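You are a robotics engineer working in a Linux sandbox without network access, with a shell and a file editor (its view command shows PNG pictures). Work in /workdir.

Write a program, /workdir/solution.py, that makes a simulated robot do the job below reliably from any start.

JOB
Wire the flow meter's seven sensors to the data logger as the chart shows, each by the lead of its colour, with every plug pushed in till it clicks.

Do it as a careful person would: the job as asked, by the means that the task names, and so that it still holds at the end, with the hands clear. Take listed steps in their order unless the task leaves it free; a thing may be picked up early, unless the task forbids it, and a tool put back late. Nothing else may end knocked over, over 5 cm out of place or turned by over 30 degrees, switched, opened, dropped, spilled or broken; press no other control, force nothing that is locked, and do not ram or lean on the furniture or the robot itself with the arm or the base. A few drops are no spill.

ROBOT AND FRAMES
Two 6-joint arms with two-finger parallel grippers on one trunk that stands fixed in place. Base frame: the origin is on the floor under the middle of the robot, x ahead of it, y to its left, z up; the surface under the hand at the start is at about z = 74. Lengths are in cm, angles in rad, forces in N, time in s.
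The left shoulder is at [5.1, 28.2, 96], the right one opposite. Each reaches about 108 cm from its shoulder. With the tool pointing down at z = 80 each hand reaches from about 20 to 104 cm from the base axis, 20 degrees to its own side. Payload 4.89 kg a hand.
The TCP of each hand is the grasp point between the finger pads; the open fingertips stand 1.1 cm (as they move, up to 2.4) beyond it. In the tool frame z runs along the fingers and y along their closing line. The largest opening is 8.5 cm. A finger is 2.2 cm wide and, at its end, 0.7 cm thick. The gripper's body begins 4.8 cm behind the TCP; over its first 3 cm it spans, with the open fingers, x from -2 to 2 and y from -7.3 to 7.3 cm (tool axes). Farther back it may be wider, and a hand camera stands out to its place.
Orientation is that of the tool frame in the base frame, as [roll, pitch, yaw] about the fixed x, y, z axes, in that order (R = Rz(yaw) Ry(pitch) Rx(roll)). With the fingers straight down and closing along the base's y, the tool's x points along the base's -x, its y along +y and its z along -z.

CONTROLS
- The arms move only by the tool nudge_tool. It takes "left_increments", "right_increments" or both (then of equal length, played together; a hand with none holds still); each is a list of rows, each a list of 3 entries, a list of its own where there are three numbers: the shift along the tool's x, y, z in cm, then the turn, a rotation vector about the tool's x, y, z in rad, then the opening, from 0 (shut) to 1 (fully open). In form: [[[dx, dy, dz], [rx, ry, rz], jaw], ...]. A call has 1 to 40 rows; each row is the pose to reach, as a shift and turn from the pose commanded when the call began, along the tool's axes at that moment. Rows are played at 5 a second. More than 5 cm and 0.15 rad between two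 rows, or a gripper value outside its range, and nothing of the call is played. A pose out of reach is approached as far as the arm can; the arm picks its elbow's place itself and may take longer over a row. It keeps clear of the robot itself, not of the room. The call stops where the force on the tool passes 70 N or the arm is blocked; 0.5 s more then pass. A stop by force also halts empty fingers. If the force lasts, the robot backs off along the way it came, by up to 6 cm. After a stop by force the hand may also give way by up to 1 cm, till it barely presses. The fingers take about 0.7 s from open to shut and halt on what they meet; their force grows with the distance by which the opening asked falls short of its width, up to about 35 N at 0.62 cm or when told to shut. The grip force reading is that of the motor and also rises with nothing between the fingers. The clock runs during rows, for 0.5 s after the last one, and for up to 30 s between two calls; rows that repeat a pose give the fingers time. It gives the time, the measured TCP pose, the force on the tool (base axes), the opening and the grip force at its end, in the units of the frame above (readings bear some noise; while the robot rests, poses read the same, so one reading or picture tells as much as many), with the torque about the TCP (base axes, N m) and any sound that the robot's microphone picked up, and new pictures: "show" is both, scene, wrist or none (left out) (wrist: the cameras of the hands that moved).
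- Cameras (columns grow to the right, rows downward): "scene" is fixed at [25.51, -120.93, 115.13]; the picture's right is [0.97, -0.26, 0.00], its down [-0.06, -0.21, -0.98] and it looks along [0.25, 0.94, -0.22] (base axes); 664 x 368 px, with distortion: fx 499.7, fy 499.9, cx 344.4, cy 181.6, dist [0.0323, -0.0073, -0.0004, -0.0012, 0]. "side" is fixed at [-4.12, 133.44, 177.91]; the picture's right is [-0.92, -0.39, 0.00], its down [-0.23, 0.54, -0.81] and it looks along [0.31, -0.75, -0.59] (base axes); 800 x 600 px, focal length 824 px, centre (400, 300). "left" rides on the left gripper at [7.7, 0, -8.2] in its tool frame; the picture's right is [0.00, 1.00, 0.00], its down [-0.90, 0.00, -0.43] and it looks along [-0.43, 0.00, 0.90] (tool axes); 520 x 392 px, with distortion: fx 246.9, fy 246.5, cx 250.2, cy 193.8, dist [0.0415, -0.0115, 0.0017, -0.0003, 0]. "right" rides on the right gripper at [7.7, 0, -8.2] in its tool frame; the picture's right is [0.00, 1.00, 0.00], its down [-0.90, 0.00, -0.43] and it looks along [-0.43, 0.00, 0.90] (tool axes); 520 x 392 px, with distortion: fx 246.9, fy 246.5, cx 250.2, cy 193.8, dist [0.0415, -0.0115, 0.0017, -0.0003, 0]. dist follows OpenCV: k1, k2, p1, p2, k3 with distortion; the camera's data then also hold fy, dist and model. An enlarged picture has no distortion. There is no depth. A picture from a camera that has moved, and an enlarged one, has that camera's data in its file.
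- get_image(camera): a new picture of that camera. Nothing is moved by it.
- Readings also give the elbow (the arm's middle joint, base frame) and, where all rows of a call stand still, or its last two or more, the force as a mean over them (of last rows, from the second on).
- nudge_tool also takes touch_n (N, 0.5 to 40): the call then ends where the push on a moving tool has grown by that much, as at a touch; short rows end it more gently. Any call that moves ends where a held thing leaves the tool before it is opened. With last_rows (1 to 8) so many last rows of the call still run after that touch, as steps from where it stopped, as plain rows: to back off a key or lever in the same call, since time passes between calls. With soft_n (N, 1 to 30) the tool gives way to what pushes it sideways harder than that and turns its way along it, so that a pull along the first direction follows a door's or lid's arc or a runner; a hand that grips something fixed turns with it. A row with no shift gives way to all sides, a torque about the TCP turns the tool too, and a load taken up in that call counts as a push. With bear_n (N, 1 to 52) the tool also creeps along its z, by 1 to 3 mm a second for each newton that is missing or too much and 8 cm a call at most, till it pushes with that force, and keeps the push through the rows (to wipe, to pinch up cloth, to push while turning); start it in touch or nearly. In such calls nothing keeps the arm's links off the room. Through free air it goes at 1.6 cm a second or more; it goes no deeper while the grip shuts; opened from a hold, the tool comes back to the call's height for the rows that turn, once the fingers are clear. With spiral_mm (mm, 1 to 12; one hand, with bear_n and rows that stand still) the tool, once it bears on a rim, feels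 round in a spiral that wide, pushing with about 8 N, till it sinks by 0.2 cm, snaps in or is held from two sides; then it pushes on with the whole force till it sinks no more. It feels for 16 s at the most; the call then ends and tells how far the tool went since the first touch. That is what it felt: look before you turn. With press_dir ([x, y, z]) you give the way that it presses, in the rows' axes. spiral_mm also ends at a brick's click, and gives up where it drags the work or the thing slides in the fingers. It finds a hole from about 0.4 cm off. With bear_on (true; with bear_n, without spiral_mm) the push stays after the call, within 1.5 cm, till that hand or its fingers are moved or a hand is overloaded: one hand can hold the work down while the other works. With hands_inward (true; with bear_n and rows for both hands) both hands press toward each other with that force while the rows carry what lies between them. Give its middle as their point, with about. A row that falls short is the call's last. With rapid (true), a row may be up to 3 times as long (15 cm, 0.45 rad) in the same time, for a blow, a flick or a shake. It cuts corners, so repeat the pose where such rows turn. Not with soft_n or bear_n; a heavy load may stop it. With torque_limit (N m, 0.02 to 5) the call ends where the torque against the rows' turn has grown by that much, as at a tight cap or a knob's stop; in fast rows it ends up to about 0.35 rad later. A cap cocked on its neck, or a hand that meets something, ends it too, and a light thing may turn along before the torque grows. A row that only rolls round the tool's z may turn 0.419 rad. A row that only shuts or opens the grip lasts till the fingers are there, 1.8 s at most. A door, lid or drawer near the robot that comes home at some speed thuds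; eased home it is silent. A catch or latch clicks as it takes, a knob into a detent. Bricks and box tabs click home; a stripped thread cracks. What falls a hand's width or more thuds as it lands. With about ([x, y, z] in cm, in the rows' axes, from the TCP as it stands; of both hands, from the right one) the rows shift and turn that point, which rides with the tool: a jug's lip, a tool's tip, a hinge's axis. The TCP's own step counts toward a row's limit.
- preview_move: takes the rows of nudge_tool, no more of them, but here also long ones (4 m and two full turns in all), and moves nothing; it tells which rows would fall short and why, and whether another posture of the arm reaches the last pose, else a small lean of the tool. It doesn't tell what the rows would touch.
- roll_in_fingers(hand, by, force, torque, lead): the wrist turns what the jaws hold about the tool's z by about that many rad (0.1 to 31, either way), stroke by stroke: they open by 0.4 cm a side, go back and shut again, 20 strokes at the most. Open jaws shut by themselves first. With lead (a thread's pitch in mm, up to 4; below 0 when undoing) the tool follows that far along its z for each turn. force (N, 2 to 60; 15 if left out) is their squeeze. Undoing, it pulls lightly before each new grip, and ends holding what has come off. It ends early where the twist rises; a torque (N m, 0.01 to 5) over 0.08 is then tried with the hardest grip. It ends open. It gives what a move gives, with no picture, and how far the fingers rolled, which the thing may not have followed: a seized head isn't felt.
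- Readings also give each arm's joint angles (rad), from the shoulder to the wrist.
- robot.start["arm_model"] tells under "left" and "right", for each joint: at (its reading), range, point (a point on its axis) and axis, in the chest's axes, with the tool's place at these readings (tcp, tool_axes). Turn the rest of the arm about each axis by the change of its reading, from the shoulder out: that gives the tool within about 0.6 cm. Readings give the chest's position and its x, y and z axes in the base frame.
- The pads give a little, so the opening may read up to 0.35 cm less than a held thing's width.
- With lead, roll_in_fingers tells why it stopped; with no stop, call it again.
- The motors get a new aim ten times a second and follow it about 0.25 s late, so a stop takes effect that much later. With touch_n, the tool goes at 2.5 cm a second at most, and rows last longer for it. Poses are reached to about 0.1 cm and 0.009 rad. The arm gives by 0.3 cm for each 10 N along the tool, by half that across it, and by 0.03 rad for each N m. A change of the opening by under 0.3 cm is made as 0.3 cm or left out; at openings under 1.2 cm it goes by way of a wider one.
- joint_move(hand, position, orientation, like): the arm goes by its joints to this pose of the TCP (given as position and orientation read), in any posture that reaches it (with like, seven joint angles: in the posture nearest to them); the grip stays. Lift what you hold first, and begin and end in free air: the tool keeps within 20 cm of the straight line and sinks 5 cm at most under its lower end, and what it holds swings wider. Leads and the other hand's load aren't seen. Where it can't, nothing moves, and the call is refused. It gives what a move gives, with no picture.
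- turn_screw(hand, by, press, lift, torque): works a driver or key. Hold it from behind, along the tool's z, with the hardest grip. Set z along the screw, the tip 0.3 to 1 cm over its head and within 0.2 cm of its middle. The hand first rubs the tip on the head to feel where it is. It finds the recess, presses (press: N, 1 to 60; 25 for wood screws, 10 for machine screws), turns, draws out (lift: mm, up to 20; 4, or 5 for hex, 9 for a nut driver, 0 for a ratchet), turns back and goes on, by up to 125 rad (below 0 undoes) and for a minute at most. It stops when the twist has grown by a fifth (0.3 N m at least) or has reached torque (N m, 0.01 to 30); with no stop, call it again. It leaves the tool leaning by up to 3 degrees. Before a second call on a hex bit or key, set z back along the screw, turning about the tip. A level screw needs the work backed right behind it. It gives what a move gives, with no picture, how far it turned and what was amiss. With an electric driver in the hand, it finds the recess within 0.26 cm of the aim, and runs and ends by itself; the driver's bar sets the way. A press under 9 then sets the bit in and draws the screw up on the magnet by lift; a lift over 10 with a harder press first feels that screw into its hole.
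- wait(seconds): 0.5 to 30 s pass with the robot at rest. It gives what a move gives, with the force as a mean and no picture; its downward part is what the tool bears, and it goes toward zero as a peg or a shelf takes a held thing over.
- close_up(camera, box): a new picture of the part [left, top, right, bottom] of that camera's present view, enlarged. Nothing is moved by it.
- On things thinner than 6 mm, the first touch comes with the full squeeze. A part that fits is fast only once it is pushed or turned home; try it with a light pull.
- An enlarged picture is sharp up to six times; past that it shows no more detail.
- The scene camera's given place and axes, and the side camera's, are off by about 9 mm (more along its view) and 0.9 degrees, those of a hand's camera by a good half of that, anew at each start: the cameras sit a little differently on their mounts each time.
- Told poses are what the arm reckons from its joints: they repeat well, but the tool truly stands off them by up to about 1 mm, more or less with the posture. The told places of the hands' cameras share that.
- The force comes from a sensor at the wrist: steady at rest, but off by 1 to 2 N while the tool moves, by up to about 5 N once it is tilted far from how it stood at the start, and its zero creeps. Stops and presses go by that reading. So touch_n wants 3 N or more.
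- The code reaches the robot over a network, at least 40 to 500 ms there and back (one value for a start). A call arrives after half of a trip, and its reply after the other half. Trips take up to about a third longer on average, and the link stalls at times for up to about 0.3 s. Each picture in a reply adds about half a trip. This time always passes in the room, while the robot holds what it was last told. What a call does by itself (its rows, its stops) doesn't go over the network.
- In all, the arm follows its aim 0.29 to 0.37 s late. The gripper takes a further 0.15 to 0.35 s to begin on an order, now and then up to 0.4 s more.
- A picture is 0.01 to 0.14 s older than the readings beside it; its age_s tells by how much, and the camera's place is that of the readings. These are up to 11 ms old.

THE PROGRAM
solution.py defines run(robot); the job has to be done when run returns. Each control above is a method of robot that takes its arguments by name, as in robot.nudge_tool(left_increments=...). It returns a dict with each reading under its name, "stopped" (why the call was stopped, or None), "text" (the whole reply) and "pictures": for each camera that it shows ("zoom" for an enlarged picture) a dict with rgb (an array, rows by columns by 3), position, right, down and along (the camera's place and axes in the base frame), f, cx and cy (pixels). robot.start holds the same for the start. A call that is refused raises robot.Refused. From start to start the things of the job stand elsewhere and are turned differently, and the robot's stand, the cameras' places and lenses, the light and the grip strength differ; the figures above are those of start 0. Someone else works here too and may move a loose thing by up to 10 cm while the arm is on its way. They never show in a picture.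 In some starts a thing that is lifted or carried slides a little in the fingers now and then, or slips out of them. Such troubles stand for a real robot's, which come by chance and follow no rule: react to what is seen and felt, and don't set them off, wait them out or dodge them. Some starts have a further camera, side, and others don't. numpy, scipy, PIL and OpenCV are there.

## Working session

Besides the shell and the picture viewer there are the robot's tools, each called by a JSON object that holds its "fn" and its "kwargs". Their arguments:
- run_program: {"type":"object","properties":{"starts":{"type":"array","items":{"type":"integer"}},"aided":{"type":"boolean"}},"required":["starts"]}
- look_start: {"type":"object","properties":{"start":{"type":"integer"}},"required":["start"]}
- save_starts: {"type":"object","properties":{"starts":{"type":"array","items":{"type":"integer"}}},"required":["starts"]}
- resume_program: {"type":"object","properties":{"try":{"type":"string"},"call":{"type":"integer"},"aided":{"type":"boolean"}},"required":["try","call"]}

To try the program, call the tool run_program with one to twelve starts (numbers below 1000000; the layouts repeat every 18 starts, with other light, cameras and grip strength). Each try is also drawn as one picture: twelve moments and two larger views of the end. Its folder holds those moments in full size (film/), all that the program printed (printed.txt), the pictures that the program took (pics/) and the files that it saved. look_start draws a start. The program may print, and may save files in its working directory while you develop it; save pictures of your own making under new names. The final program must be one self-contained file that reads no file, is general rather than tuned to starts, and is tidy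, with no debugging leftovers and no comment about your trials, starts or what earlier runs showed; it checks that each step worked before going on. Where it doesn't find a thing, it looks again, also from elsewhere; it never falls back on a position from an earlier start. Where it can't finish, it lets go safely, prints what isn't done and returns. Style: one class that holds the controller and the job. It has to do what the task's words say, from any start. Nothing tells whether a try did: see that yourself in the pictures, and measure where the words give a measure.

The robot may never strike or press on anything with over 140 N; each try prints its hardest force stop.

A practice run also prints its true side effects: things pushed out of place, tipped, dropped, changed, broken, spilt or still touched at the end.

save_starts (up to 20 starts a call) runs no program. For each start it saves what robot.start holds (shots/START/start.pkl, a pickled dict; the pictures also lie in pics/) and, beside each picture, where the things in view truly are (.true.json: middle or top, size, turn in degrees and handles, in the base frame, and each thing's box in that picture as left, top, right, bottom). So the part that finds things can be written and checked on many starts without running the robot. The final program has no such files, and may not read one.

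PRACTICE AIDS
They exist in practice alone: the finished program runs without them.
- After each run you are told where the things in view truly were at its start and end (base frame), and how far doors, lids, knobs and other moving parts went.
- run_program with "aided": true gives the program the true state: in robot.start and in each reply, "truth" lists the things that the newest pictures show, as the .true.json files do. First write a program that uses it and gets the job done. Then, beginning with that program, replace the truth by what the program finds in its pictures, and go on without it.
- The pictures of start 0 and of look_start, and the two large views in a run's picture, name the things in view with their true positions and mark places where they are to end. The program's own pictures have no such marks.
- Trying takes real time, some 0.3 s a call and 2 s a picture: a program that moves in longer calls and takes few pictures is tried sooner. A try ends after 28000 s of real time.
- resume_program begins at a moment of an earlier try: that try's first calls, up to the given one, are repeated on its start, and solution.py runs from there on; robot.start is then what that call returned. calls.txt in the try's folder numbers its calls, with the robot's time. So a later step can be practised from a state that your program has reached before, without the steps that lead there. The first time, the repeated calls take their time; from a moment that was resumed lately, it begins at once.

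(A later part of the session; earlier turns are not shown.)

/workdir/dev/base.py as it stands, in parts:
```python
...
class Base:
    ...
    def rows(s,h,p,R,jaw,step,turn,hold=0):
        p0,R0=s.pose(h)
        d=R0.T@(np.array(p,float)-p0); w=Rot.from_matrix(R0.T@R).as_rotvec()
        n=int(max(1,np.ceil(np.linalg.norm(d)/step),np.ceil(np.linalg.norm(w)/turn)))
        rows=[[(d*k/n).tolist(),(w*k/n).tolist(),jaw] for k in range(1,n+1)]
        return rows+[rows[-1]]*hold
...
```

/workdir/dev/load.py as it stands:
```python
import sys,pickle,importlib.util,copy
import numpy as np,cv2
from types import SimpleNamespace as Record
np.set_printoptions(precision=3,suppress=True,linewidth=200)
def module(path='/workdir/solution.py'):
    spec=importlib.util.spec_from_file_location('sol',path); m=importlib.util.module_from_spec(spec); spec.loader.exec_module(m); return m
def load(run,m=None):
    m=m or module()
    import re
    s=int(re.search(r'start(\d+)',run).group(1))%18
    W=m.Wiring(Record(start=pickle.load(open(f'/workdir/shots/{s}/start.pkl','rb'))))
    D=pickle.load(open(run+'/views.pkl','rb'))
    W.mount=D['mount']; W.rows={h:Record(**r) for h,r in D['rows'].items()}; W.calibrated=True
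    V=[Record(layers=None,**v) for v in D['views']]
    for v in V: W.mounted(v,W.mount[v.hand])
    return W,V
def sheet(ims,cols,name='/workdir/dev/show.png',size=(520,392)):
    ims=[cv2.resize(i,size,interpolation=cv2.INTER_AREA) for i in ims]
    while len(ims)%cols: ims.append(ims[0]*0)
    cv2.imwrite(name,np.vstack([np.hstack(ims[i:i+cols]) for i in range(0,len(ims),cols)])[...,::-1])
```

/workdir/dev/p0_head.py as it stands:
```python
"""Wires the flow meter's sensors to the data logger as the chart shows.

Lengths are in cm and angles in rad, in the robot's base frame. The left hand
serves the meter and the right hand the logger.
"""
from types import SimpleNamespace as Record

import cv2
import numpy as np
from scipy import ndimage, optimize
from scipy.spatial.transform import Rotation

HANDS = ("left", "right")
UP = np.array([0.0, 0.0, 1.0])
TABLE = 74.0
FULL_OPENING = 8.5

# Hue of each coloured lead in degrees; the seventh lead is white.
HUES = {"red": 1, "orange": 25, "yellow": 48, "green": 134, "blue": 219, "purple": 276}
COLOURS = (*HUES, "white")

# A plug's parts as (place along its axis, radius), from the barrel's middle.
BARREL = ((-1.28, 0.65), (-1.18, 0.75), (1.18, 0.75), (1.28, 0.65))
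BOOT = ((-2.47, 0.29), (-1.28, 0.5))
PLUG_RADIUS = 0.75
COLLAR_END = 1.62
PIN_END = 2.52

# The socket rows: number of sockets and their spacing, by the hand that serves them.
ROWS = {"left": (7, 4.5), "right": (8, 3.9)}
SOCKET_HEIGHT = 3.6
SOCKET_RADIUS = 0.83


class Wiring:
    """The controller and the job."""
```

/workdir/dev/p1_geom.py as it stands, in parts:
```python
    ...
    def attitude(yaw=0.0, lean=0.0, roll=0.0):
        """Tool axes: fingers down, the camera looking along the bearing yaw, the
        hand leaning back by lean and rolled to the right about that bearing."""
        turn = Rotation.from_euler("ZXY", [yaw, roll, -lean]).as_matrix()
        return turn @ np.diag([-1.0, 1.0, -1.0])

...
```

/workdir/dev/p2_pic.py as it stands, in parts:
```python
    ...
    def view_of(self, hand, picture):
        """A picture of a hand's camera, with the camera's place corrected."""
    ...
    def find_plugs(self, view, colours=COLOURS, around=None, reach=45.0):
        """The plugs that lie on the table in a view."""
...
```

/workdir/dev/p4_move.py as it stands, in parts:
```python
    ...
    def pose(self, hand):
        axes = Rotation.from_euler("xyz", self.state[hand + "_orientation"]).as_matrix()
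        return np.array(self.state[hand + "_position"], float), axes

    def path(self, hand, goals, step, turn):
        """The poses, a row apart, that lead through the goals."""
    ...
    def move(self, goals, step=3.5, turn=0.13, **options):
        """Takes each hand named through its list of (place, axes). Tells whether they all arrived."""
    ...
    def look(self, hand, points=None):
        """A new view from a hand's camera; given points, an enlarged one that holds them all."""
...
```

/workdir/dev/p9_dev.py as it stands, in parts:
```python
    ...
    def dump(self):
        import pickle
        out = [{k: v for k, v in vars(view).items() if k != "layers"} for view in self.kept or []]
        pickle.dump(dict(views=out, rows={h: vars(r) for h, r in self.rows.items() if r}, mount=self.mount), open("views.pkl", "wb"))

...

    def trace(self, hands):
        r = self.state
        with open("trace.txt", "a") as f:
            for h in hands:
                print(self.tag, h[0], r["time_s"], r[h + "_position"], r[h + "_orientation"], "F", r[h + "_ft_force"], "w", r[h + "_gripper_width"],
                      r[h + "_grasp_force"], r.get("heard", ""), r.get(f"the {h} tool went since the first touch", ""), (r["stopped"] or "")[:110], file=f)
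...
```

View /workdir/dev/show.png

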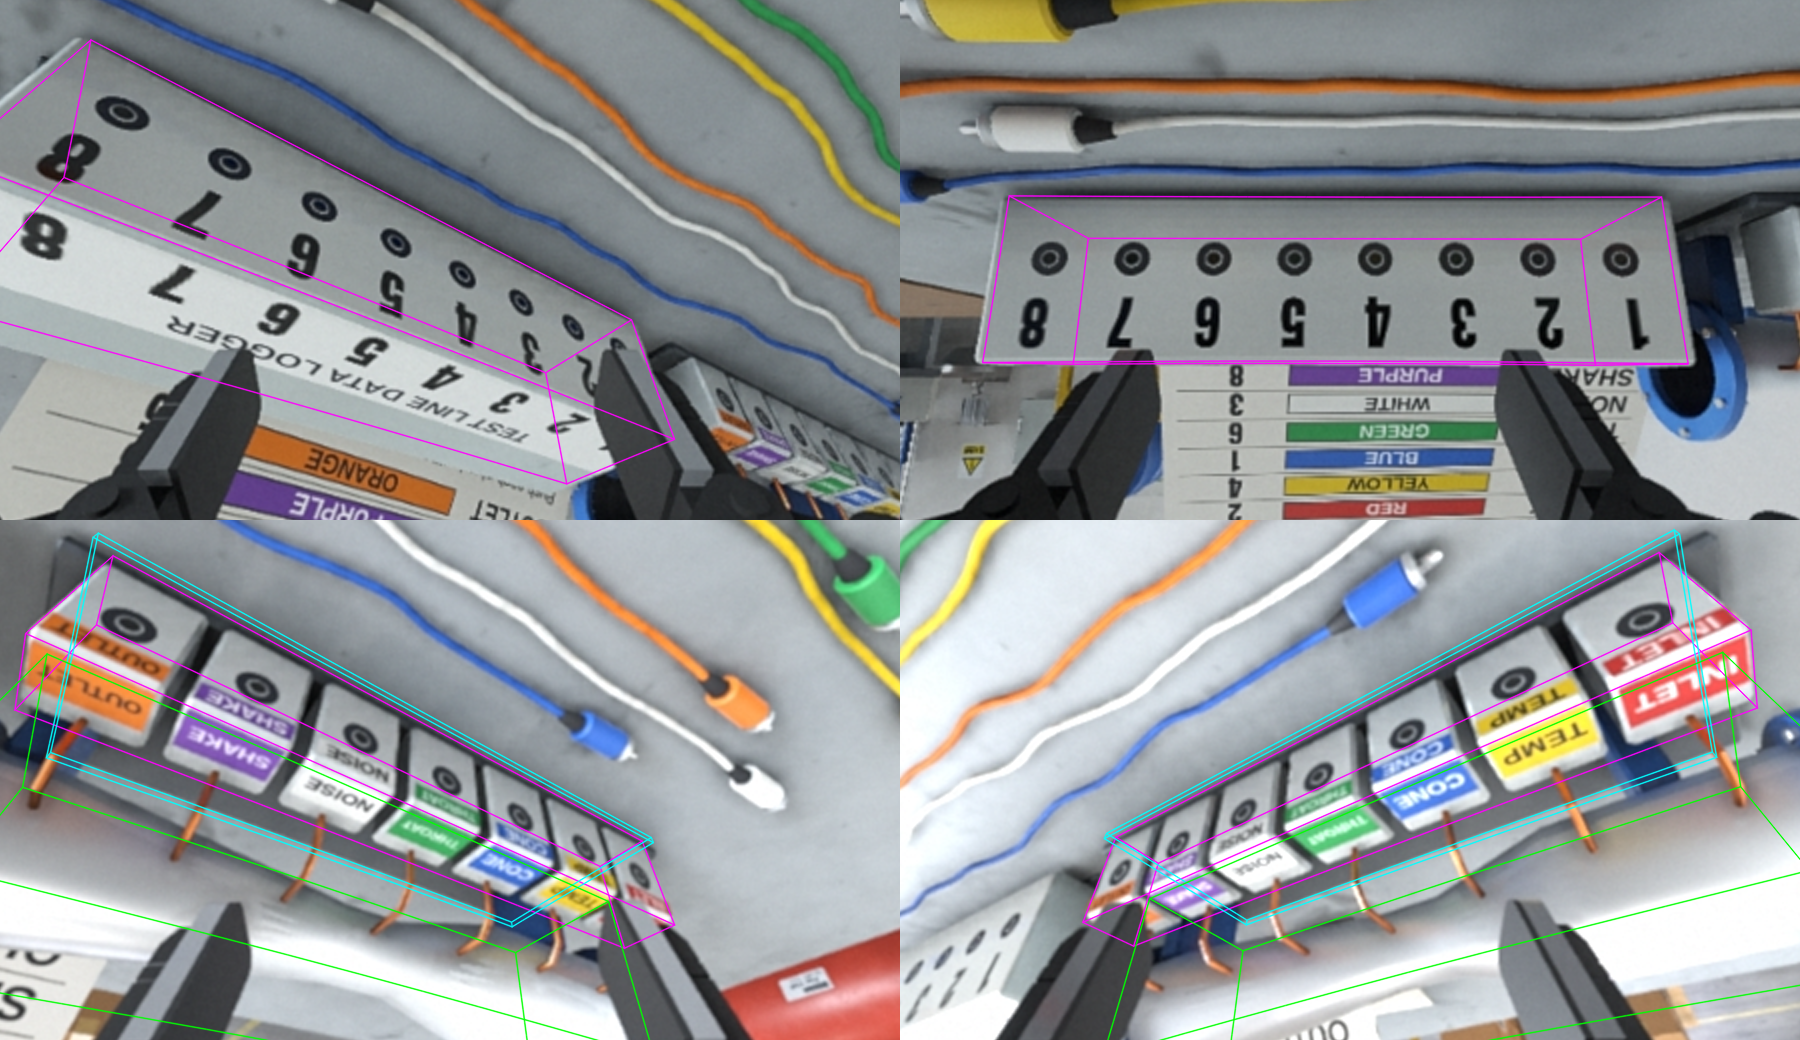

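```bash
cd /workdir; python3 - <<'E'
s=open('/workdir/dev/p9_dev.py').read()
s=s.replace("    def trace(",'''    def restore(self, run):
        import pickle, re
        D = pickle.load(open(f"/workdir/runs/{run}/views.pkl", "rb"))
        self.state = self.robot.wait(seconds=0.5)
        self.mount = D["mount"]
        self.rows = {h: Record(**r) for h, r in D["rows"].items()}
        self.calibrated = True
        self.first_view = {h: self.view_of(h, self.robot.get_image(camera=h)["pictures"][h]) for h in HANDS}
        for h in HANDS:
            w = self.state[h + "_gripper_width"]
            self.opening[h] = 0.0 if self.state[h + "_grasp_force"] > 10 else min(w, 8.5)
        return D

    def trace(''')
open('/workdir/dev/p9_dev.py','w').write(s)
E
cat > dev/x2.py <<'E'


def run(robot):
    J = Wiring(robot); J.restore("006_start1"); h = "right"; row = J.rows[h]
    def tip_pose(tip, axes, back=2.44):
        return np.array(tip, float) - back * axes[:, 2], axes
    try:
        face = row.middle[0]
        for yaw, lean, roll, w, z in ((-np.pi/2, 0, 0, 2.3, 2.0), (-np.pi/2, 0, 0.15, 2.3, 2.0), (-np.pi/2, 0, 0.3, 2.3, 2.0), (-np.pi/2, 0.25, 0.3, 2.3, 2.0), (-np.pi/2, 0, 0.0, 2.3, 4.3), (0, 0, 0, 6.0, 1.5), (0, 0.1, 0, 6.0, 1.5), (0, 0.2, 0, 6.0, 1.5)):
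            A = J.attitude(yaw, lean, roll); J.opening[h] = w
            J.move({h: [tip_pose([face - 9, row.middle[1] + 6, 81], A), tip_pose([face - 6.5, row.middle[1] + 6, 74 + z], A)]})
            J.move({h: [tip_pose([face - 0.5, row.middle[1] + 6, 74 + z], A)]}, step=0.2, touch_n=3)
            p, R = J.pose(h); tip = p + 2.44 * R[:, 2]
            print(yaw, lean, roll, w, z, R[:, 2].round(2), "gap", round(face - tip[0], 2), bool(J.state["stopped"]), J.state[h + "_wrist_torque"])
            J.move({h: [(p + [-3, 0, 0.5], R), (p + [-3, 0, 5], R)]})
        J.opening[h] = 5.8
        A = J.attitude(0, 0.25)
        J.move({h: [tip_pose([face - 4, -30.6, 81], A, 2.0)]}); v = J.look(h)
        P = [p for p in J.find_plugs(v) if p.colour == "yellow"][0]; print(P.middle, P.yaw)
        c = np.array([face - 1.35, P.middle[1] - 0.1, 75.1])
        J.move({h: [tip_pose(c + [-1.0, 0, 4], A, 2.1), tip_pose(c, A, 2.1)]}, step=0.4, touch_n=4); J.look(h)
        p, R = J.pose(h); print(p, J.state["stopped"])
        J.opening[h] = 0
        J.move({h: [(p, R)]}); J.look(h); print(J.state["right_gripper_width"], J.state["right_ft_force"])
        J.move({h: [(p + [-0.5, 0, 1], R), (p + [-3, 0, 3], R), (p + [-9, 0, 3], R)]}, step=0.6); J.look(h); print(J.state["right_gripper_width"])
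        J.move({h: [(p + [-9, 0, 0.2], R)]}, step=0.6); J.look(h)
        J.opening[h] = 5.8
        J.move({h: [J.pose(h)]})
        J.move({h: [(p + [-9, 0, 8], R)]}); J.look(h)
    finally:
        J.dump()
E
cat > dev/mk.sh <<'E'
#!/bin/bash
cd /workdir; cat dev/p0_head.py dev/p1_geom.py dev/p2_pic.py dev/p3_sock.py dev/p4_move.py $(ls dev/p[5-8]_*.py 2>/dev/null) dev/p9_dev.py dev/$1.py > solution.py; python3 -m py_compile solution.py
E
chmod +x dev/mk.sh; rm dev/p3_tmp.py; dev/mk.sh x2; sed -n 10,12p runs/006_start1/calls.txt
```

```text
10 15.7 s nudge_tool
11 15.8 s get_image
12 18.2 s nudge_tool
```

{"fn": "resume_program", "kwargs": {"try": "runs/006_start1", "call": 11}}

```text
start 1: the program ran to its end; ended at 103 s after 40 calls; force stops 0; side effects: none; picture: runs/007_start1/film.png
truly, at the start (base frame, cm): red lead middle [39.0, -20.4, 74.2]; red plug middle [40.2, 11.5, 74.7], turned 180.0 degrees; red plug middle [39.9, -52.1, 74.7], turned 5.0 degrees; yellow lead middle [61.1, 1.2, 74.2]; yellow plug middle [60.0, 33.2, 74.7], turned -175.0 degrees; yellow plug middle [61.7, -30.7, 74.7], turned 2.0 degrees; blue lead middle [60.0, -7.5, 74.2]; blue plug middle [58.7, 24.5, 74.7], turned -177.0 degrees; blue plug middle [60.8, -39.4, 74.7], turned 1.0 degrees; green lead middle [48.1, -7.3, 74.2]; green plug middle [47.7, 24.7, 74.7], turned -179.0 degrees; green plug middle [48.5, -39.3, 74.7], turned 0.0 degrees; white lead middle [55.4, -1.4, 74.2]; white plug middle [55.3, 30.6, 74.7], turned -180.0 degrees; white plug middle [55.5, -33.4, 74.7], turned 0.0 degrees; purple lead middle [42.3, -12.6, 74.2]
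truly, at the end (base frame, cm): red lead middle [39.0, -20.4, 74.2]; red plug middle [40.2, 11.5, 74.7], turned 180.0 degrees; red plug middle [39.9, -52.1, 74.7], turned 5.0 degrees; yellow lead middle [58.4, 0.6, 74.4]; yellow plug middle [60.1, 32.2, 74.7], turned -176.0 degrees; yellow plug middle [52.7, -30.5, 74.8], turned -9.0 degrees; blue lead middle [59.5, -7.5, 74.2]; blue plug middle [58.7, 24.5, 74.7], turned -177.0 degrees; blue plug middle [60.8, -39.4, 74.7], turned 1.0 degrees; green lead middle [48.1, -7.3, 74.2]; green plug middle [47.7, 24.7, 74.7], turned -179.0 degrees; green plug middle [48.5, -39.3, 74.7], turned 0.0 degrees; white lead middle [55.4, -1.4, 74.2]; white plug middle [55.3, 30.6, 74.7], turned 180.0 degrees; white plug middle [55.5, -33.4, 74.7], turned 0.0 degrees; purple lead middle [42.3, -12.6, 74.2]
-1.5707963267948966 0 0 2.3 2.0 [ 0. -0. -1.] gap 5.16 True [-0.01, -0.11, 0.0]
-1.5707963267948966 0 0.15 2.3 2.0 [ 0.15  0.   -0.99] gap 3.97 True [0.06, -0.11, 0.01]
-1.5707963267948966 0 0.3 2.3 2.0 [ 0.3   0.   -0.95] gap 2.79 True [-0.03, -0.06, -0.01]
-1.5707963267948966 0.25 0.3 2.3 2.0 [ 0.29 -0.25 -0.92] gap 3.02 True [-0.1, -0.01, -0.02]
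-1.5707963267948966 0 0.0 2.3 4.3 [ 0.  0. -1.] gap 3.2 True [-0.13, -0.08, -0.01]
0 0 0 6.0 1.5 [ 0.  0. -1.] gap 1.73 True [-0.03, -0.12, 0.01]
0 0.1 0 6.0 1.5 [ 0.1 -0.  -1. ] gap 1.08 True [-0.02, -0.1, -0.03]
0 0.2 0 6.0 1.5 [ 0.2  -0.   -0.98] gap 1.01 True [-0.03, -0.04, -0.02]
[ 61.72011163 -30.48479174  74.75      ] -1.4337299366739622
[ 60.72 -30.57  77.11] None
3.0 [-1.8, -0.1, 5.5]
3.0
```

```bash
cd /workdir; python3 - <<'E'
import sys; sys.path.insert(0,'dev')
from load import *
W,V=load('runs/007_start1')
sheet([v.rgb[100:330,110:410] for v in V],3,size=(450,345))
E
```

```text
(no output)
```

View /workdir/dev/show.png

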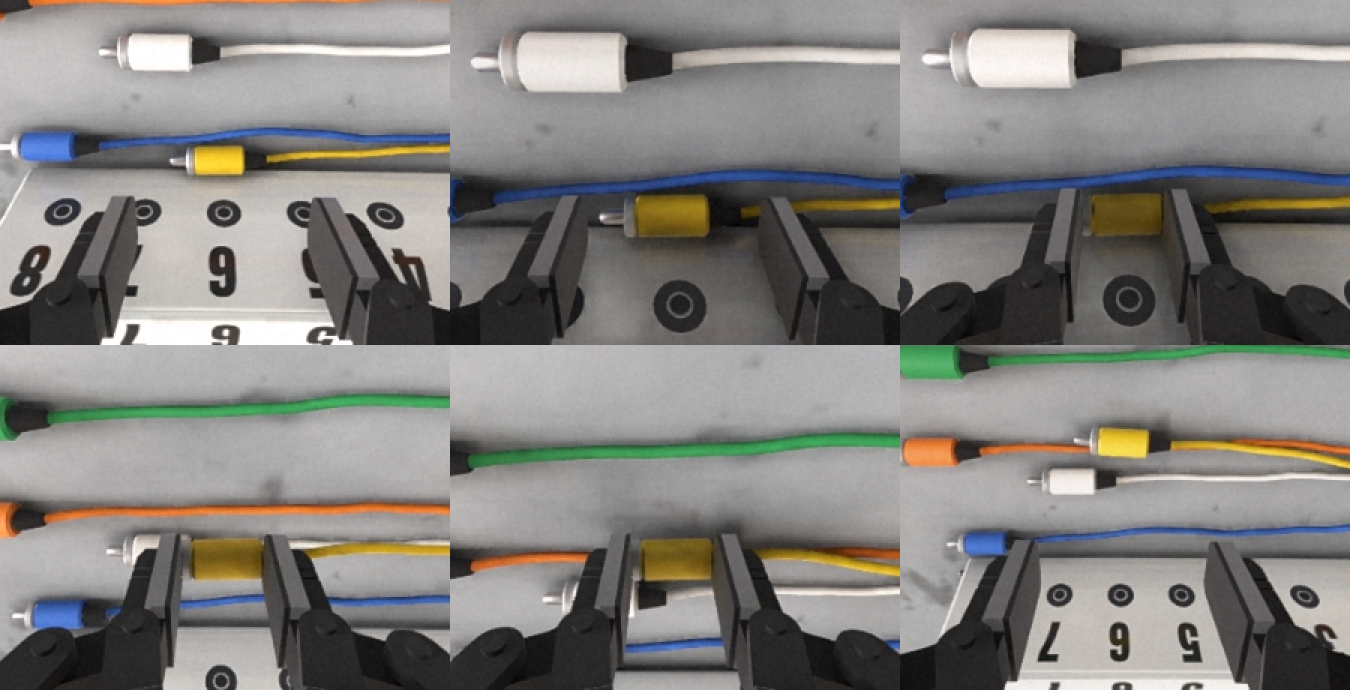

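```bash
cd /workdir; ls; ls dev; cat dev/mk.sh; cat dev/p0_head.py dev/p1_geom.py
```

```text
__pycache__
dev
pics
runs
shots
solution.py
start0
base.py
e1.py
e2.py
e3.py
geo.py
load.py
m_left0.png
m_left1.png
m_right0.png
m_right1.png
m_scene0.png
m_scene1.png
mk.sh
mont.py
p0_head.py
p1_geom.py
p2_pic.py
p3_sock.py
p4_move.py
p9_dev.py
show.png
show.py
t2.py
t3.py
t_l.py
t_ortho.py
t_plugs.py
w.py
x1.py
x2.py
#!/bin/bash
cd /workdir; cat dev/p0_head.py dev/p1_geom.py dev/p2_pic.py dev/p3_sock.py dev/p4_move.py $(ls dev/p[5-8]_*.py 2>/dev/null) dev/p9_dev.py dev/$1.py > solution.py; python3 -m py_compile solution.py
"""Wires the flow meter's sensors to the data logger as the chart shows.

Lengths are in cm and angles in rad, in the robot's base frame. The left hand
serves the meter and the right hand the logger.
"""
from types import SimpleNamespace as Record

import cv2
import numpy as np
from scipy import ndimage, optimize
from scipy.spatial.transform import Rotation

HANDS = ("left", "right")
UP = np.array([0.0, 0.0, 1.0])
TABLE = 74.0
FULL_OPENING = 8.5

# Hue of each coloured lead in degrees; the seventh lead is white.
HUES = {"red": 1, "orange": 25, "yellow": 48, "green": 134, "blue": 219, "purple": 276}
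COLOURS = (*HUES, "white")

# A plug's parts as (place along its axis, radius), from the barrel's middle.
BARREL = ((-1.28, 0.65), (-1.18, 0.75), (1.18, 0.75), (1.28, 0.65))
BOOT = ((-2.47, 0.29), (-1.28, 0.5))
PLUG_RADIUS = 0.75
COLLAR_END = 1.62
PIN_END = 2.52

# The socket rows: number of sockets and their spacing, by the hand that serves them.
ROWS = {"left": (7, 4.5), "right": (8, 3.9)}
SOCKET_HEIGHT = 3.6
SOCKET_RADIUS = 0.83


class Wiring:
    """The controller and the job."""

    # ------------------------------------------------------------ geometry

    @staticmethod
    def heading(yaw, pitch=0.0):
        """Unit vector with this bearing and rise."""
        return np.array([np.cos(yaw) * np.cos(pitch), np.sin(yaw) * np.cos(pitch), np.sin(pitch)])

    @staticmethod
    def wrap(angle):
        return (angle + np.pi) % (2 * np.pi) - np.pi

    @staticmethod
    def attitude(yaw=0.0, lean=0.0, roll=0.0):
        """Tool axes: fingers down, the camera looking along the bearing yaw, the
        hand leaning back by lean and rolled to the right about that bearing."""
        turn = Rotation.from_euler("ZXY", [yaw, roll, -lean]).as_matrix()
        return turn @ np.diag([-1.0, 1.0, -1.0])

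    @staticmethod
    def project(view, points):
        """Pixels of points in a view."""
        local = (np.asarray(points, float) - view.place) @ view.axes
        depth = np.maximum(local[..., 2], 1e-3)
        x, y = local[..., 0] / depth, local[..., 1] / depth
        k1, k2, p1, p2, k3 = view.dist
        r = np.minimum(x * x + y * y, 3.0)
        gain = 1 + r * (k1 + r * (k2 + r * k3))
        u = x * gain + 2 * p1 * x * y + p2 * (r + 2 * x * x)
        v = y * gain + 2 * p2 * x * y + p1 * (r + 2 * y * y)
        return np.stack([u, v], -1) * view.focal + view.centre

    @staticmethod
    def rays(view, pixels):
        """Lines of sight through pixels of a view."""
        flat = (np.asarray(pixels, float).reshape(-1, 1, 2) - view.centre) / view.focal
        flat = cv2.undistortPoints(flat, np.eye(3), view.dist).reshape(-1, 2)
        return np.column_stack([flat, np.ones(len(flat))]) @ view.axes.T

    def on_plane(self, view, pixels, point, normal=UP):
        """Where the lines of sight through pixels meet a plane."""
        rays = self.rays(view, pixels)
        reach = (point - view.place) @ normal / (rays @ normal)
        return view.place + rays * reach[:, None]

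    def sample(self, view, layer, points, outside=0.0):
        """Values of a layer of the view at a two-dimensional array of points."""
        pixels = np.clip(self.project(view, points), -99, 9999).astype(np.float32)
        return cv2.remap(layer, pixels[..., 0], pixels[..., 1], cv2.INTER_LINEAR,
                         borderMode=cv2.BORDER_CONSTANT, borderValue=(outside,) * 4)

    @staticmethod
    def grid(origin, across, down, columns, rows):
        """Points of a plane as an array of rows by columns."""
        return origin + np.asarray(columns)[None, :, None] * across + np.asarray(rows)[:, None, None] * down

    @staticmethod
    def corners(xs, ys, zs):
        return np.array([[x, y, z] for x in xs for y in ys for z in zs], float)

    def paint(self, view, mask, points, value=1):
        """Fills the outline of a convex body in a mask of the view."""
        if ((points - view.place) @ view.axes[:, 2]).min() > 0.2:
            pixels = np.clip(self.project(view, points), -9999, 9999)
            cv2.fillConvexPoly(mask, cv2.convexHull(np.rint(pixels).astype(np.int32)), value)
```

```bash
cd /workdir; cat dev/p2_pic.py dev/p3_sock.py
```

```text
    # ------------------------------------------------------------ pictures

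    def view_of(self, hand, picture):
        """A picture of a hand's camera, with the camera's place corrected."""
        view = Record(hand=hand, rgb=picture["rgb"], layers=None,
                      told_place=np.array(picture["position"], float),
                      told_axes=np.column_stack([picture[k] for k in ("right", "down", "along")]),
                      focal=np.array([picture["f"], picture.get("fy", picture["f"])]),
                      centre=np.array([picture["cx"], picture["cy"]]),
                      dist=np.array(picture.get("dist", np.zeros(5)), float),
                      pose=self.pose(hand), opening=self.state[hand + "_gripper_width"])
        return self.mounted(view, self.mount[hand])

    @staticmethod
    def mounted(view, mount):
        """Sets a view's camera off its told place by a shift and a turn in its own axes."""
        view.place = view.told_place + view.told_axes @ mount[:3]
        view.axes = view.told_axes @ Rotation.from_rotvec(mount[3:]).as_matrix()
        return view

    def finger_mask(self, view, margin):
        """The pixels that the hand's own fingers cover."""
        place, axes = view.pose
        half = view.opening / 2
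        tip = 2.45 - 1.35 * (half / 4.25) ** 3 + margin
        wide = 1.15 + margin
        mask = np.zeros(view.rgb.shape[:2], np.uint8)
        for side in (-1, 1):
            pad = self.corners((-wide, wide), (side * (half - margin), side * (half + 1.0 + margin)), (tip, tip - 4))
            link = self.corners((-wide - 0.3, wide + 0.3), (side * (half - margin), side * (half + 2.0 + margin)),
                                (tip - 3.4, tip - 5.5))
            knuckle = self.corners((-2.0, 2.0 + margin), (side * 0.5, side * 7.0), (-6.5,))
            for part in ((pad, link), (link, knuckle)):
                self.paint(view, mask, place + np.vstack(part) @ axes.T)
        self.paint(view, mask, place + self.corners((-2, 2 + margin), (-4, 4), (-4.8 + margin, -6.5)) @ axes.T)
        return mask

    @staticmethod
    def balanced(rgb):
        """The picture without its colour cast."""
        image = rgb.astype(np.float32)
        pixels = image[::4, ::4].reshape(-1, 3)
        top = pixels.max(1)
        greys = pixels[(top > 60) & (top < 250) & (pixels.min(1) > 0.68 * top)]
        if len(greys) > 50:
            image /= np.median(greys / greys.mean(1, keepdims=True), 0)
        return image

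    def layers(self, view):
        """For each pixel, how far it is of each lead's colour, dark, or seen at all."""
        if view.layers is None:
            image = cv2.GaussianBlur(self.balanced(view.rgb), (0, 0), 0.6)
            hue, saturation, value = cv2.split(cv2.cvtColor(image / 255, cv2.COLOR_RGB2HSV))
            grey = image.mean(2) / 255
            seen = 1.0 - self.finger_mask(view, 0.15 if self.calibrated else 0.6).astype(np.float32)
            scale = view.focal[0] / (1.2 * (view.place[2] - TABLE))
            ground = self.ground_level(grey, (saturation < 0.2) & (seen > 0) & (grey > 0.2), scale)
            vivid = np.clip((saturation - 0.22) / 0.26, 0, 1) * np.clip((value / ground - 0.25) / 0.15, 0, 1)
            off = np.abs((hue[..., None] - np.float32(list(HUES.values())) + 180) % 360 - 180)
            nearest = np.where(off.min(2) < 35, off.argmin(2), -1)
            found = {colour: vivid * (nearest == k) for k, colour in enumerate(HUES)}
            found["white"] = np.clip((grey / ground - 1.06) / 0.12, 0, 1) * np.clip((0.24 - saturation) / 0.1, 0, 1)
            found["dark"] = np.clip((0.78 - value / ground) / 0.3, 0, 1) * (1 - vivid)
            view.layers = dict(found, seen=seen, grey=grey)
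        return view.layers

    @staticmethod
    def ground_level(grey, usable, scale):
        """The brightness of the plain surface round each pixel; scale is in pixels a cm."""
        size = tuple(max(8, int(side * min(1.0, 3.0 / scale))) for side in grey.shape[::-1])
        weight = cv2.resize(np.float32(usable), size, interpolation=cv2.INTER_AREA)
        small = cv2.resize(grey * usable, size, interpolation=cv2.INTER_AREA) / np.maximum(weight, 1e-3)
        if weight.max() > 0.5:
            small = small[tuple(ndimage.distance_transform_edt(weight <= 0.5, return_distances=False, return_indices=True))]
        level = cv2.medianBlur(np.uint8(np.clip(small, 0, 1) * 255), 21)
        return np.maximum(cv2.resize(np.float32(level) / 255, grey.shape[::-1]), 0.1)

    # --------------------------------------------------------------- plugs

    def outline(self, view, middle, axis, part):
        """The outline of a part of a plug in a view, as a polygon."""
        across = np.cross(UP, axis)
        across /= np.linalg.norm(across)
        turn = np.linspace(0, 2 * np.pi, 24, endpoint=False)[:, None]
        ring = np.cos(turn) * across + np.sin(turn) * np.cross(axis, across)
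        points = np.vstack([middle + along * axis + radius * ring for along, radius in part])
        return cv2.convexHull(self.project(view, points).astype(np.float32))[:, 0]

    @staticmethod
    def integral(sums, polygon):
        """Sum of a layer inside a polygon, from its running sums along the rows, and the area."""
        edges = np.roll(polygon, -1, 0) - polygon
        steps = np.float32((np.arange(12) + 0.5) / 12)[:, None, None]
        points = polygon + edges * steps
        values = ndimage.map_coordinates(sums, [points[..., 1], points[..., 0] - 0.5], order=1, mode="nearest")
        area = points[..., 0].mean(0) @ edges[:, 1]
        return np.sign(area) * (values.mean(0) @ edges[:, 1]), abs(area)

    def plug_evidence(self, view, colour):
        """Running sums of the evidence for and against a barrel and a boot."""
        layers = self.layers(view)
        own, dark = layers[colour], layers["dark"]
        others = np.clip(sum(layers[c] for c in HUES if c != colour), 0, 1)
        against = np.clip(1 - own - dark - 0.8 * others, 0, 1)
        return [np.cumsum((good - against - 0.3 * bad) * layers["seen"], 1) for good, bad in ((own, dark), (dark, own))]

    def plug_match(self, view, evidence, middle, axis):
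        """How well a barrel and a boot at this pose explain the view, each from -1 to 1."""
        parts = [self.integral(sums, self.outline(view, middle, axis, part))
                 for sums, part in zip(evidence, (BARREL, BOOT))]
        return np.array([total / max(area, 1e-6) for total, area in parts])

    def fit_plug(self, view, evidence, start, yaw):
        """The pose of a lying plug that suits the view best, near a first guess."""
        def misfit(p):
            return -self.plug_match(view, evidence, start + [p[0], p[1], 0], self.heading(yaw + p[2])) @ [1.0, 0.6]

        simplex = np.vstack([np.zeros(3), np.diag([0.3, 0.3, 0.15])])
        best = optimize.minimize(misfit, np.zeros(3), method="Nelder-Mead",
                                 options=dict(initial_simplex=simplex, xatol=0.01, fatol=0.002)).x
        return start + [best[0], best[1], 0], self.wrap(yaw + best[2])

    def find_plugs(self, view, colours=COLOURS, around=None, reach=45.0):
        """The plugs that lie on the table in a view."""
        layers = self.layers(view)
        step = 0.15
        span = np.arange(-reach, reach, step)
        origin = np.array([*(view.pose[0] if around is None else around)[:2], TABLE + PLUG_RADIUS])
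        points = self.grid(origin, np.array([0, 1.0, 0]), np.array([1.0, 0, 0]), span, span)
        steep = np.linalg.norm(points - view.place, axis=2) < 2.0 * (view.place[2] - TABLE)
        free = layers["seen"] * (1 - self.device_mask(view))
        dark = cv2.blur(self.sample(view, layers["dark"] * free, points), (4, 4))
        disc = cv2.getStructuringElement(cv2.MORPH_ELLIPSE, (11, 11)).astype(np.float32)
        turns = np.linspace(-np.pi, np.pi, 36, endpoint=False)
        ways = np.array([np.cos(turns), np.sin(turns)]) / step
        plugs = []
        for colour in colours:
            flat = self.sample(view, layers[colour] * free, points) * steep
            fill = cv2.filter2D(flat, -1, disc / disc.sum())
            weight = fill * 0.2 + cv2.GaussianBlur(flat, (0, 0), 0.8 / step)
            peaks = (weight == cv2.dilate(weight, np.ones((11, 11)))) & (fill > 0.45) & (cv2.blur(flat, (33, 33)) < 0.45)
            evidence = None
            for peak in np.argwhere(peaks):
                behind = np.max([ndimage.map_coordinates(dark, peak[:, None] - ways * back, order=1)
                                 for back in (1.3, 1.8, 2.3)], 0)
                if behind.max() < 0.25:
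                    continue
                evidence = evidence or self.plug_evidence(view, colour)
                start = points[tuple(peak)]
                yaw = max(turns[behind > 0.2],
                          key=lambda t: self.plug_match(view, evidence, start, self.heading(t)).sum())
                middle, yaw = self.fit_plug(view, evidence, start, yaw)
                barrel, boot = self.plug_match(view, evidence, middle, self.heading(yaw))
                beside = self.grid(middle, self.heading(yaw), self.heading(yaw + np.pi / 2), (-1, 0, 1), (-1.9, -1.6, 1.6, 1.9))
                spill = self.sample(view, layers[colour], beside).mean()
                tail = self.grid(middle, self.heading(yaw), self.heading(yaw + np.pi / 2), (-2.6, -2.2, -1.8), (-1.2, 1.2))
                spill += self.sample(view, layers["dark"], tail).mean()
                score = barrel + 0.6 * boot - spill
                if barrel > 0.25 and boot > -0.2 and score > 0.5:
                    plugs.append(Record(colour=colour, middle=middle, yaw=yaw, score=score, view=view))
        return self.distinct(plugs)

    @staticmethod
    def distinct(plugs):
        """The best sighting of each plug, at most two of a colour."""
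        kept = []
        for plug in sorted(plugs, key=lambda p: -p.score):
            same = [k for k in kept if k.colour == plug.colour]
            if len(same) < 2 and all(np.linalg.norm(k.middle - plug.middle) > 3.0 for k in same):
                kept.append(plug)
        return kept

    def device_mask(self, view):
        return np.zeros(view.rgb.shape[:2], np.float32)

    # ------------------------------------------------------------- sockets

    def match_socket(self, view, guess, yaw, search):
        """The middle of a socket near a guess, in the upright plane across the
        bearing yaw, and how well it matches."""
        step = 0.04
        span = np.arange(-1.2, 1.21, step)
        radius = np.hypot(*np.meshgrid(span, span))
        pattern = np.float32(np.select([radius < 0.3, radius < 0.39, radius < SOCKET_RADIUS], [0.15, 0.7, 0.25], 1.0))
        blur = max(0.04, 0.9 * np.linalg.norm(guess - view.place) / view.focal[0])
        pattern = cv2.GaussianBlur(pattern, (0, 0), blur / step)
        shifts = int(search / step)
        wide = np.arange(-shifts, len(span) + shifts) * step + span[0]
        across = self.heading(yaw + np.pi / 2)
        points = self.grid(guess, across, UP, wide, wide)
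        layers = self.layers(view)
        scores = cv2.matchTemplate(self.sample(view, layers["grey"], points), pattern, cv2.TM_CCOEFF_NORMED)
        row, column = np.unravel_index(scores[1:-1, 1:-1].argmax(), np.subtract(scores.shape, 2))
        near = scores[row:row + 3, column:column + 3]
        fine = [np.clip((a - c) / (2 * min(a - 2 * b + c, -1e-9)), -1, 1) for a, b, c in (near[1], near[:, 1])]
        middle = guess + step * ((column + 1 + fine[0] - shifts) * across + (row + 1 + fine[1] - shifts) * UP)
        seen = self.sample(view, layers["seen"], self.grid(middle, across, UP, span[::6], span[::6])).min()
        return middle, near[1, 1] * (seen > 0.9)

    def find_row(self, view, count, pitch):
        """The row of so many sockets at this spacing in a view, or None."""
        grey = self.layers(view)["grey"]
        spots = grey < 0.62 * cv2.morphologyEx(grey, cv2.MORPH_CLOSE, np.ones((27, 27)))
        _, _, stats, centres = cv2.connectedComponentsWithStats(np.uint8(spots))
        centres = centres[(stats[:, 4] > 12) & (stats[:, 2:4].max(1) < 45)]
        if len(centres) < count:
            return None
        guesses = self.on_plane(view, centres, UP * (TABLE + SOCKET_HEIGHT))
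        ahead = (guesses - view.place) @ view.axes[:, 2]
        matches = [self.match_socket(view, guess, 0.0, 0.4) for guess in guesses[(ahead > 8) & (ahead < 60)]]
        points = np.array([middle for middle, score in matches if score > 0.75]).reshape(-1, 3)
        if len(points) < count:
            return None
        points = self.on_plane(view, self.project(view, points), UP * (TABLE + SOCKET_HEIGHT))
        for first in points:
            for last in points:
                stride = (last - first) / (count - 1)
                if stride[1] < 0.7 * pitch or abs(np.linalg.norm(stride) / pitch - 1) > 0.05:
                    continue
                wanted = first + np.arange(-1, count + 1)[:, None] * stride
                there = np.linalg.norm(wanted[:, None] - points, axis=2).min(1) < 0.6
                if there[1:-1].all() and not there[[0, -1]].any():
                    yaw = np.arctan2(stride[1], stride[0]) - np.pi / 2
                    return Record(count=count, pitch=np.linalg.norm(stride), middle=(first + last) / 2, yaw=yaw)
        return None

    def sockets(self, row):
        """The sockets of a row, from the left as the robot faces them."""
        places = ((row.count - 1) / 2 - np.arange(row.count)) * row.pitch
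        return row.middle + places[:, None] * self.heading(row.yaw + np.pi / 2)

    def calibrate(self, hand, views):
        """Finds how a hand's camera sits on its mount and where its row of sockets
        is, from views of the row. Tells whether the views agree."""
        row = self.rows[hand]

        def apply(p):
            row.middle, row.yaw, row.pitch = p[6:9].copy(), p[9], p[10]
            self.mount[hand] = p[:6].copy()
            for view in views:
                self.mounted(view, p[:6])

        def misfit(p):
            apply(p)
            places = self.sockets(row)
            errors = [(self.project(view, places[which]) - pixels).ravel() for view, which, pixels in sightings]
            beliefs = [p[:3] / 0.5, p[3:6] / 0.01, [(p[8] - TABLE - SOCKET_HEIGHT) / 0.05, (p[10] - ROWS[hand][1]) / 0.01]]
            return np.concatenate([np.concatenate(errors) / 0.5, *beliefs])

        p = np.array([*self.mount[hand], *row.middle, row.yaw, row.pitch])
        for search in (1.8, 0.5):
            sightings = []
            for view in views:
                matches = [self.match_socket(view, place, row.yaw, search) for place in self.sockets(row)]
                which = [k for k, (_, score) in enumerate(matches) if score > 0.75]
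                if len(which) >= 3:
                    sightings.append((view, which, self.project(view, [matches[k][0] for k in which])))
            if len(sightings) < 3:
                return False
            p = optimize.least_squares(misfit, p, loss="soft_l1", x_scale=[1] * 3 + [0.02] * 3 + [1] * 3 + [0.02] * 2).x
            error = 0.5 * np.median(np.abs(misfit(p)[:-8]))
        self.note("calib", hand, p.round(3), error, [len(w) for _, w, _ in sightings])  # DEV
        return error < 0.8
```

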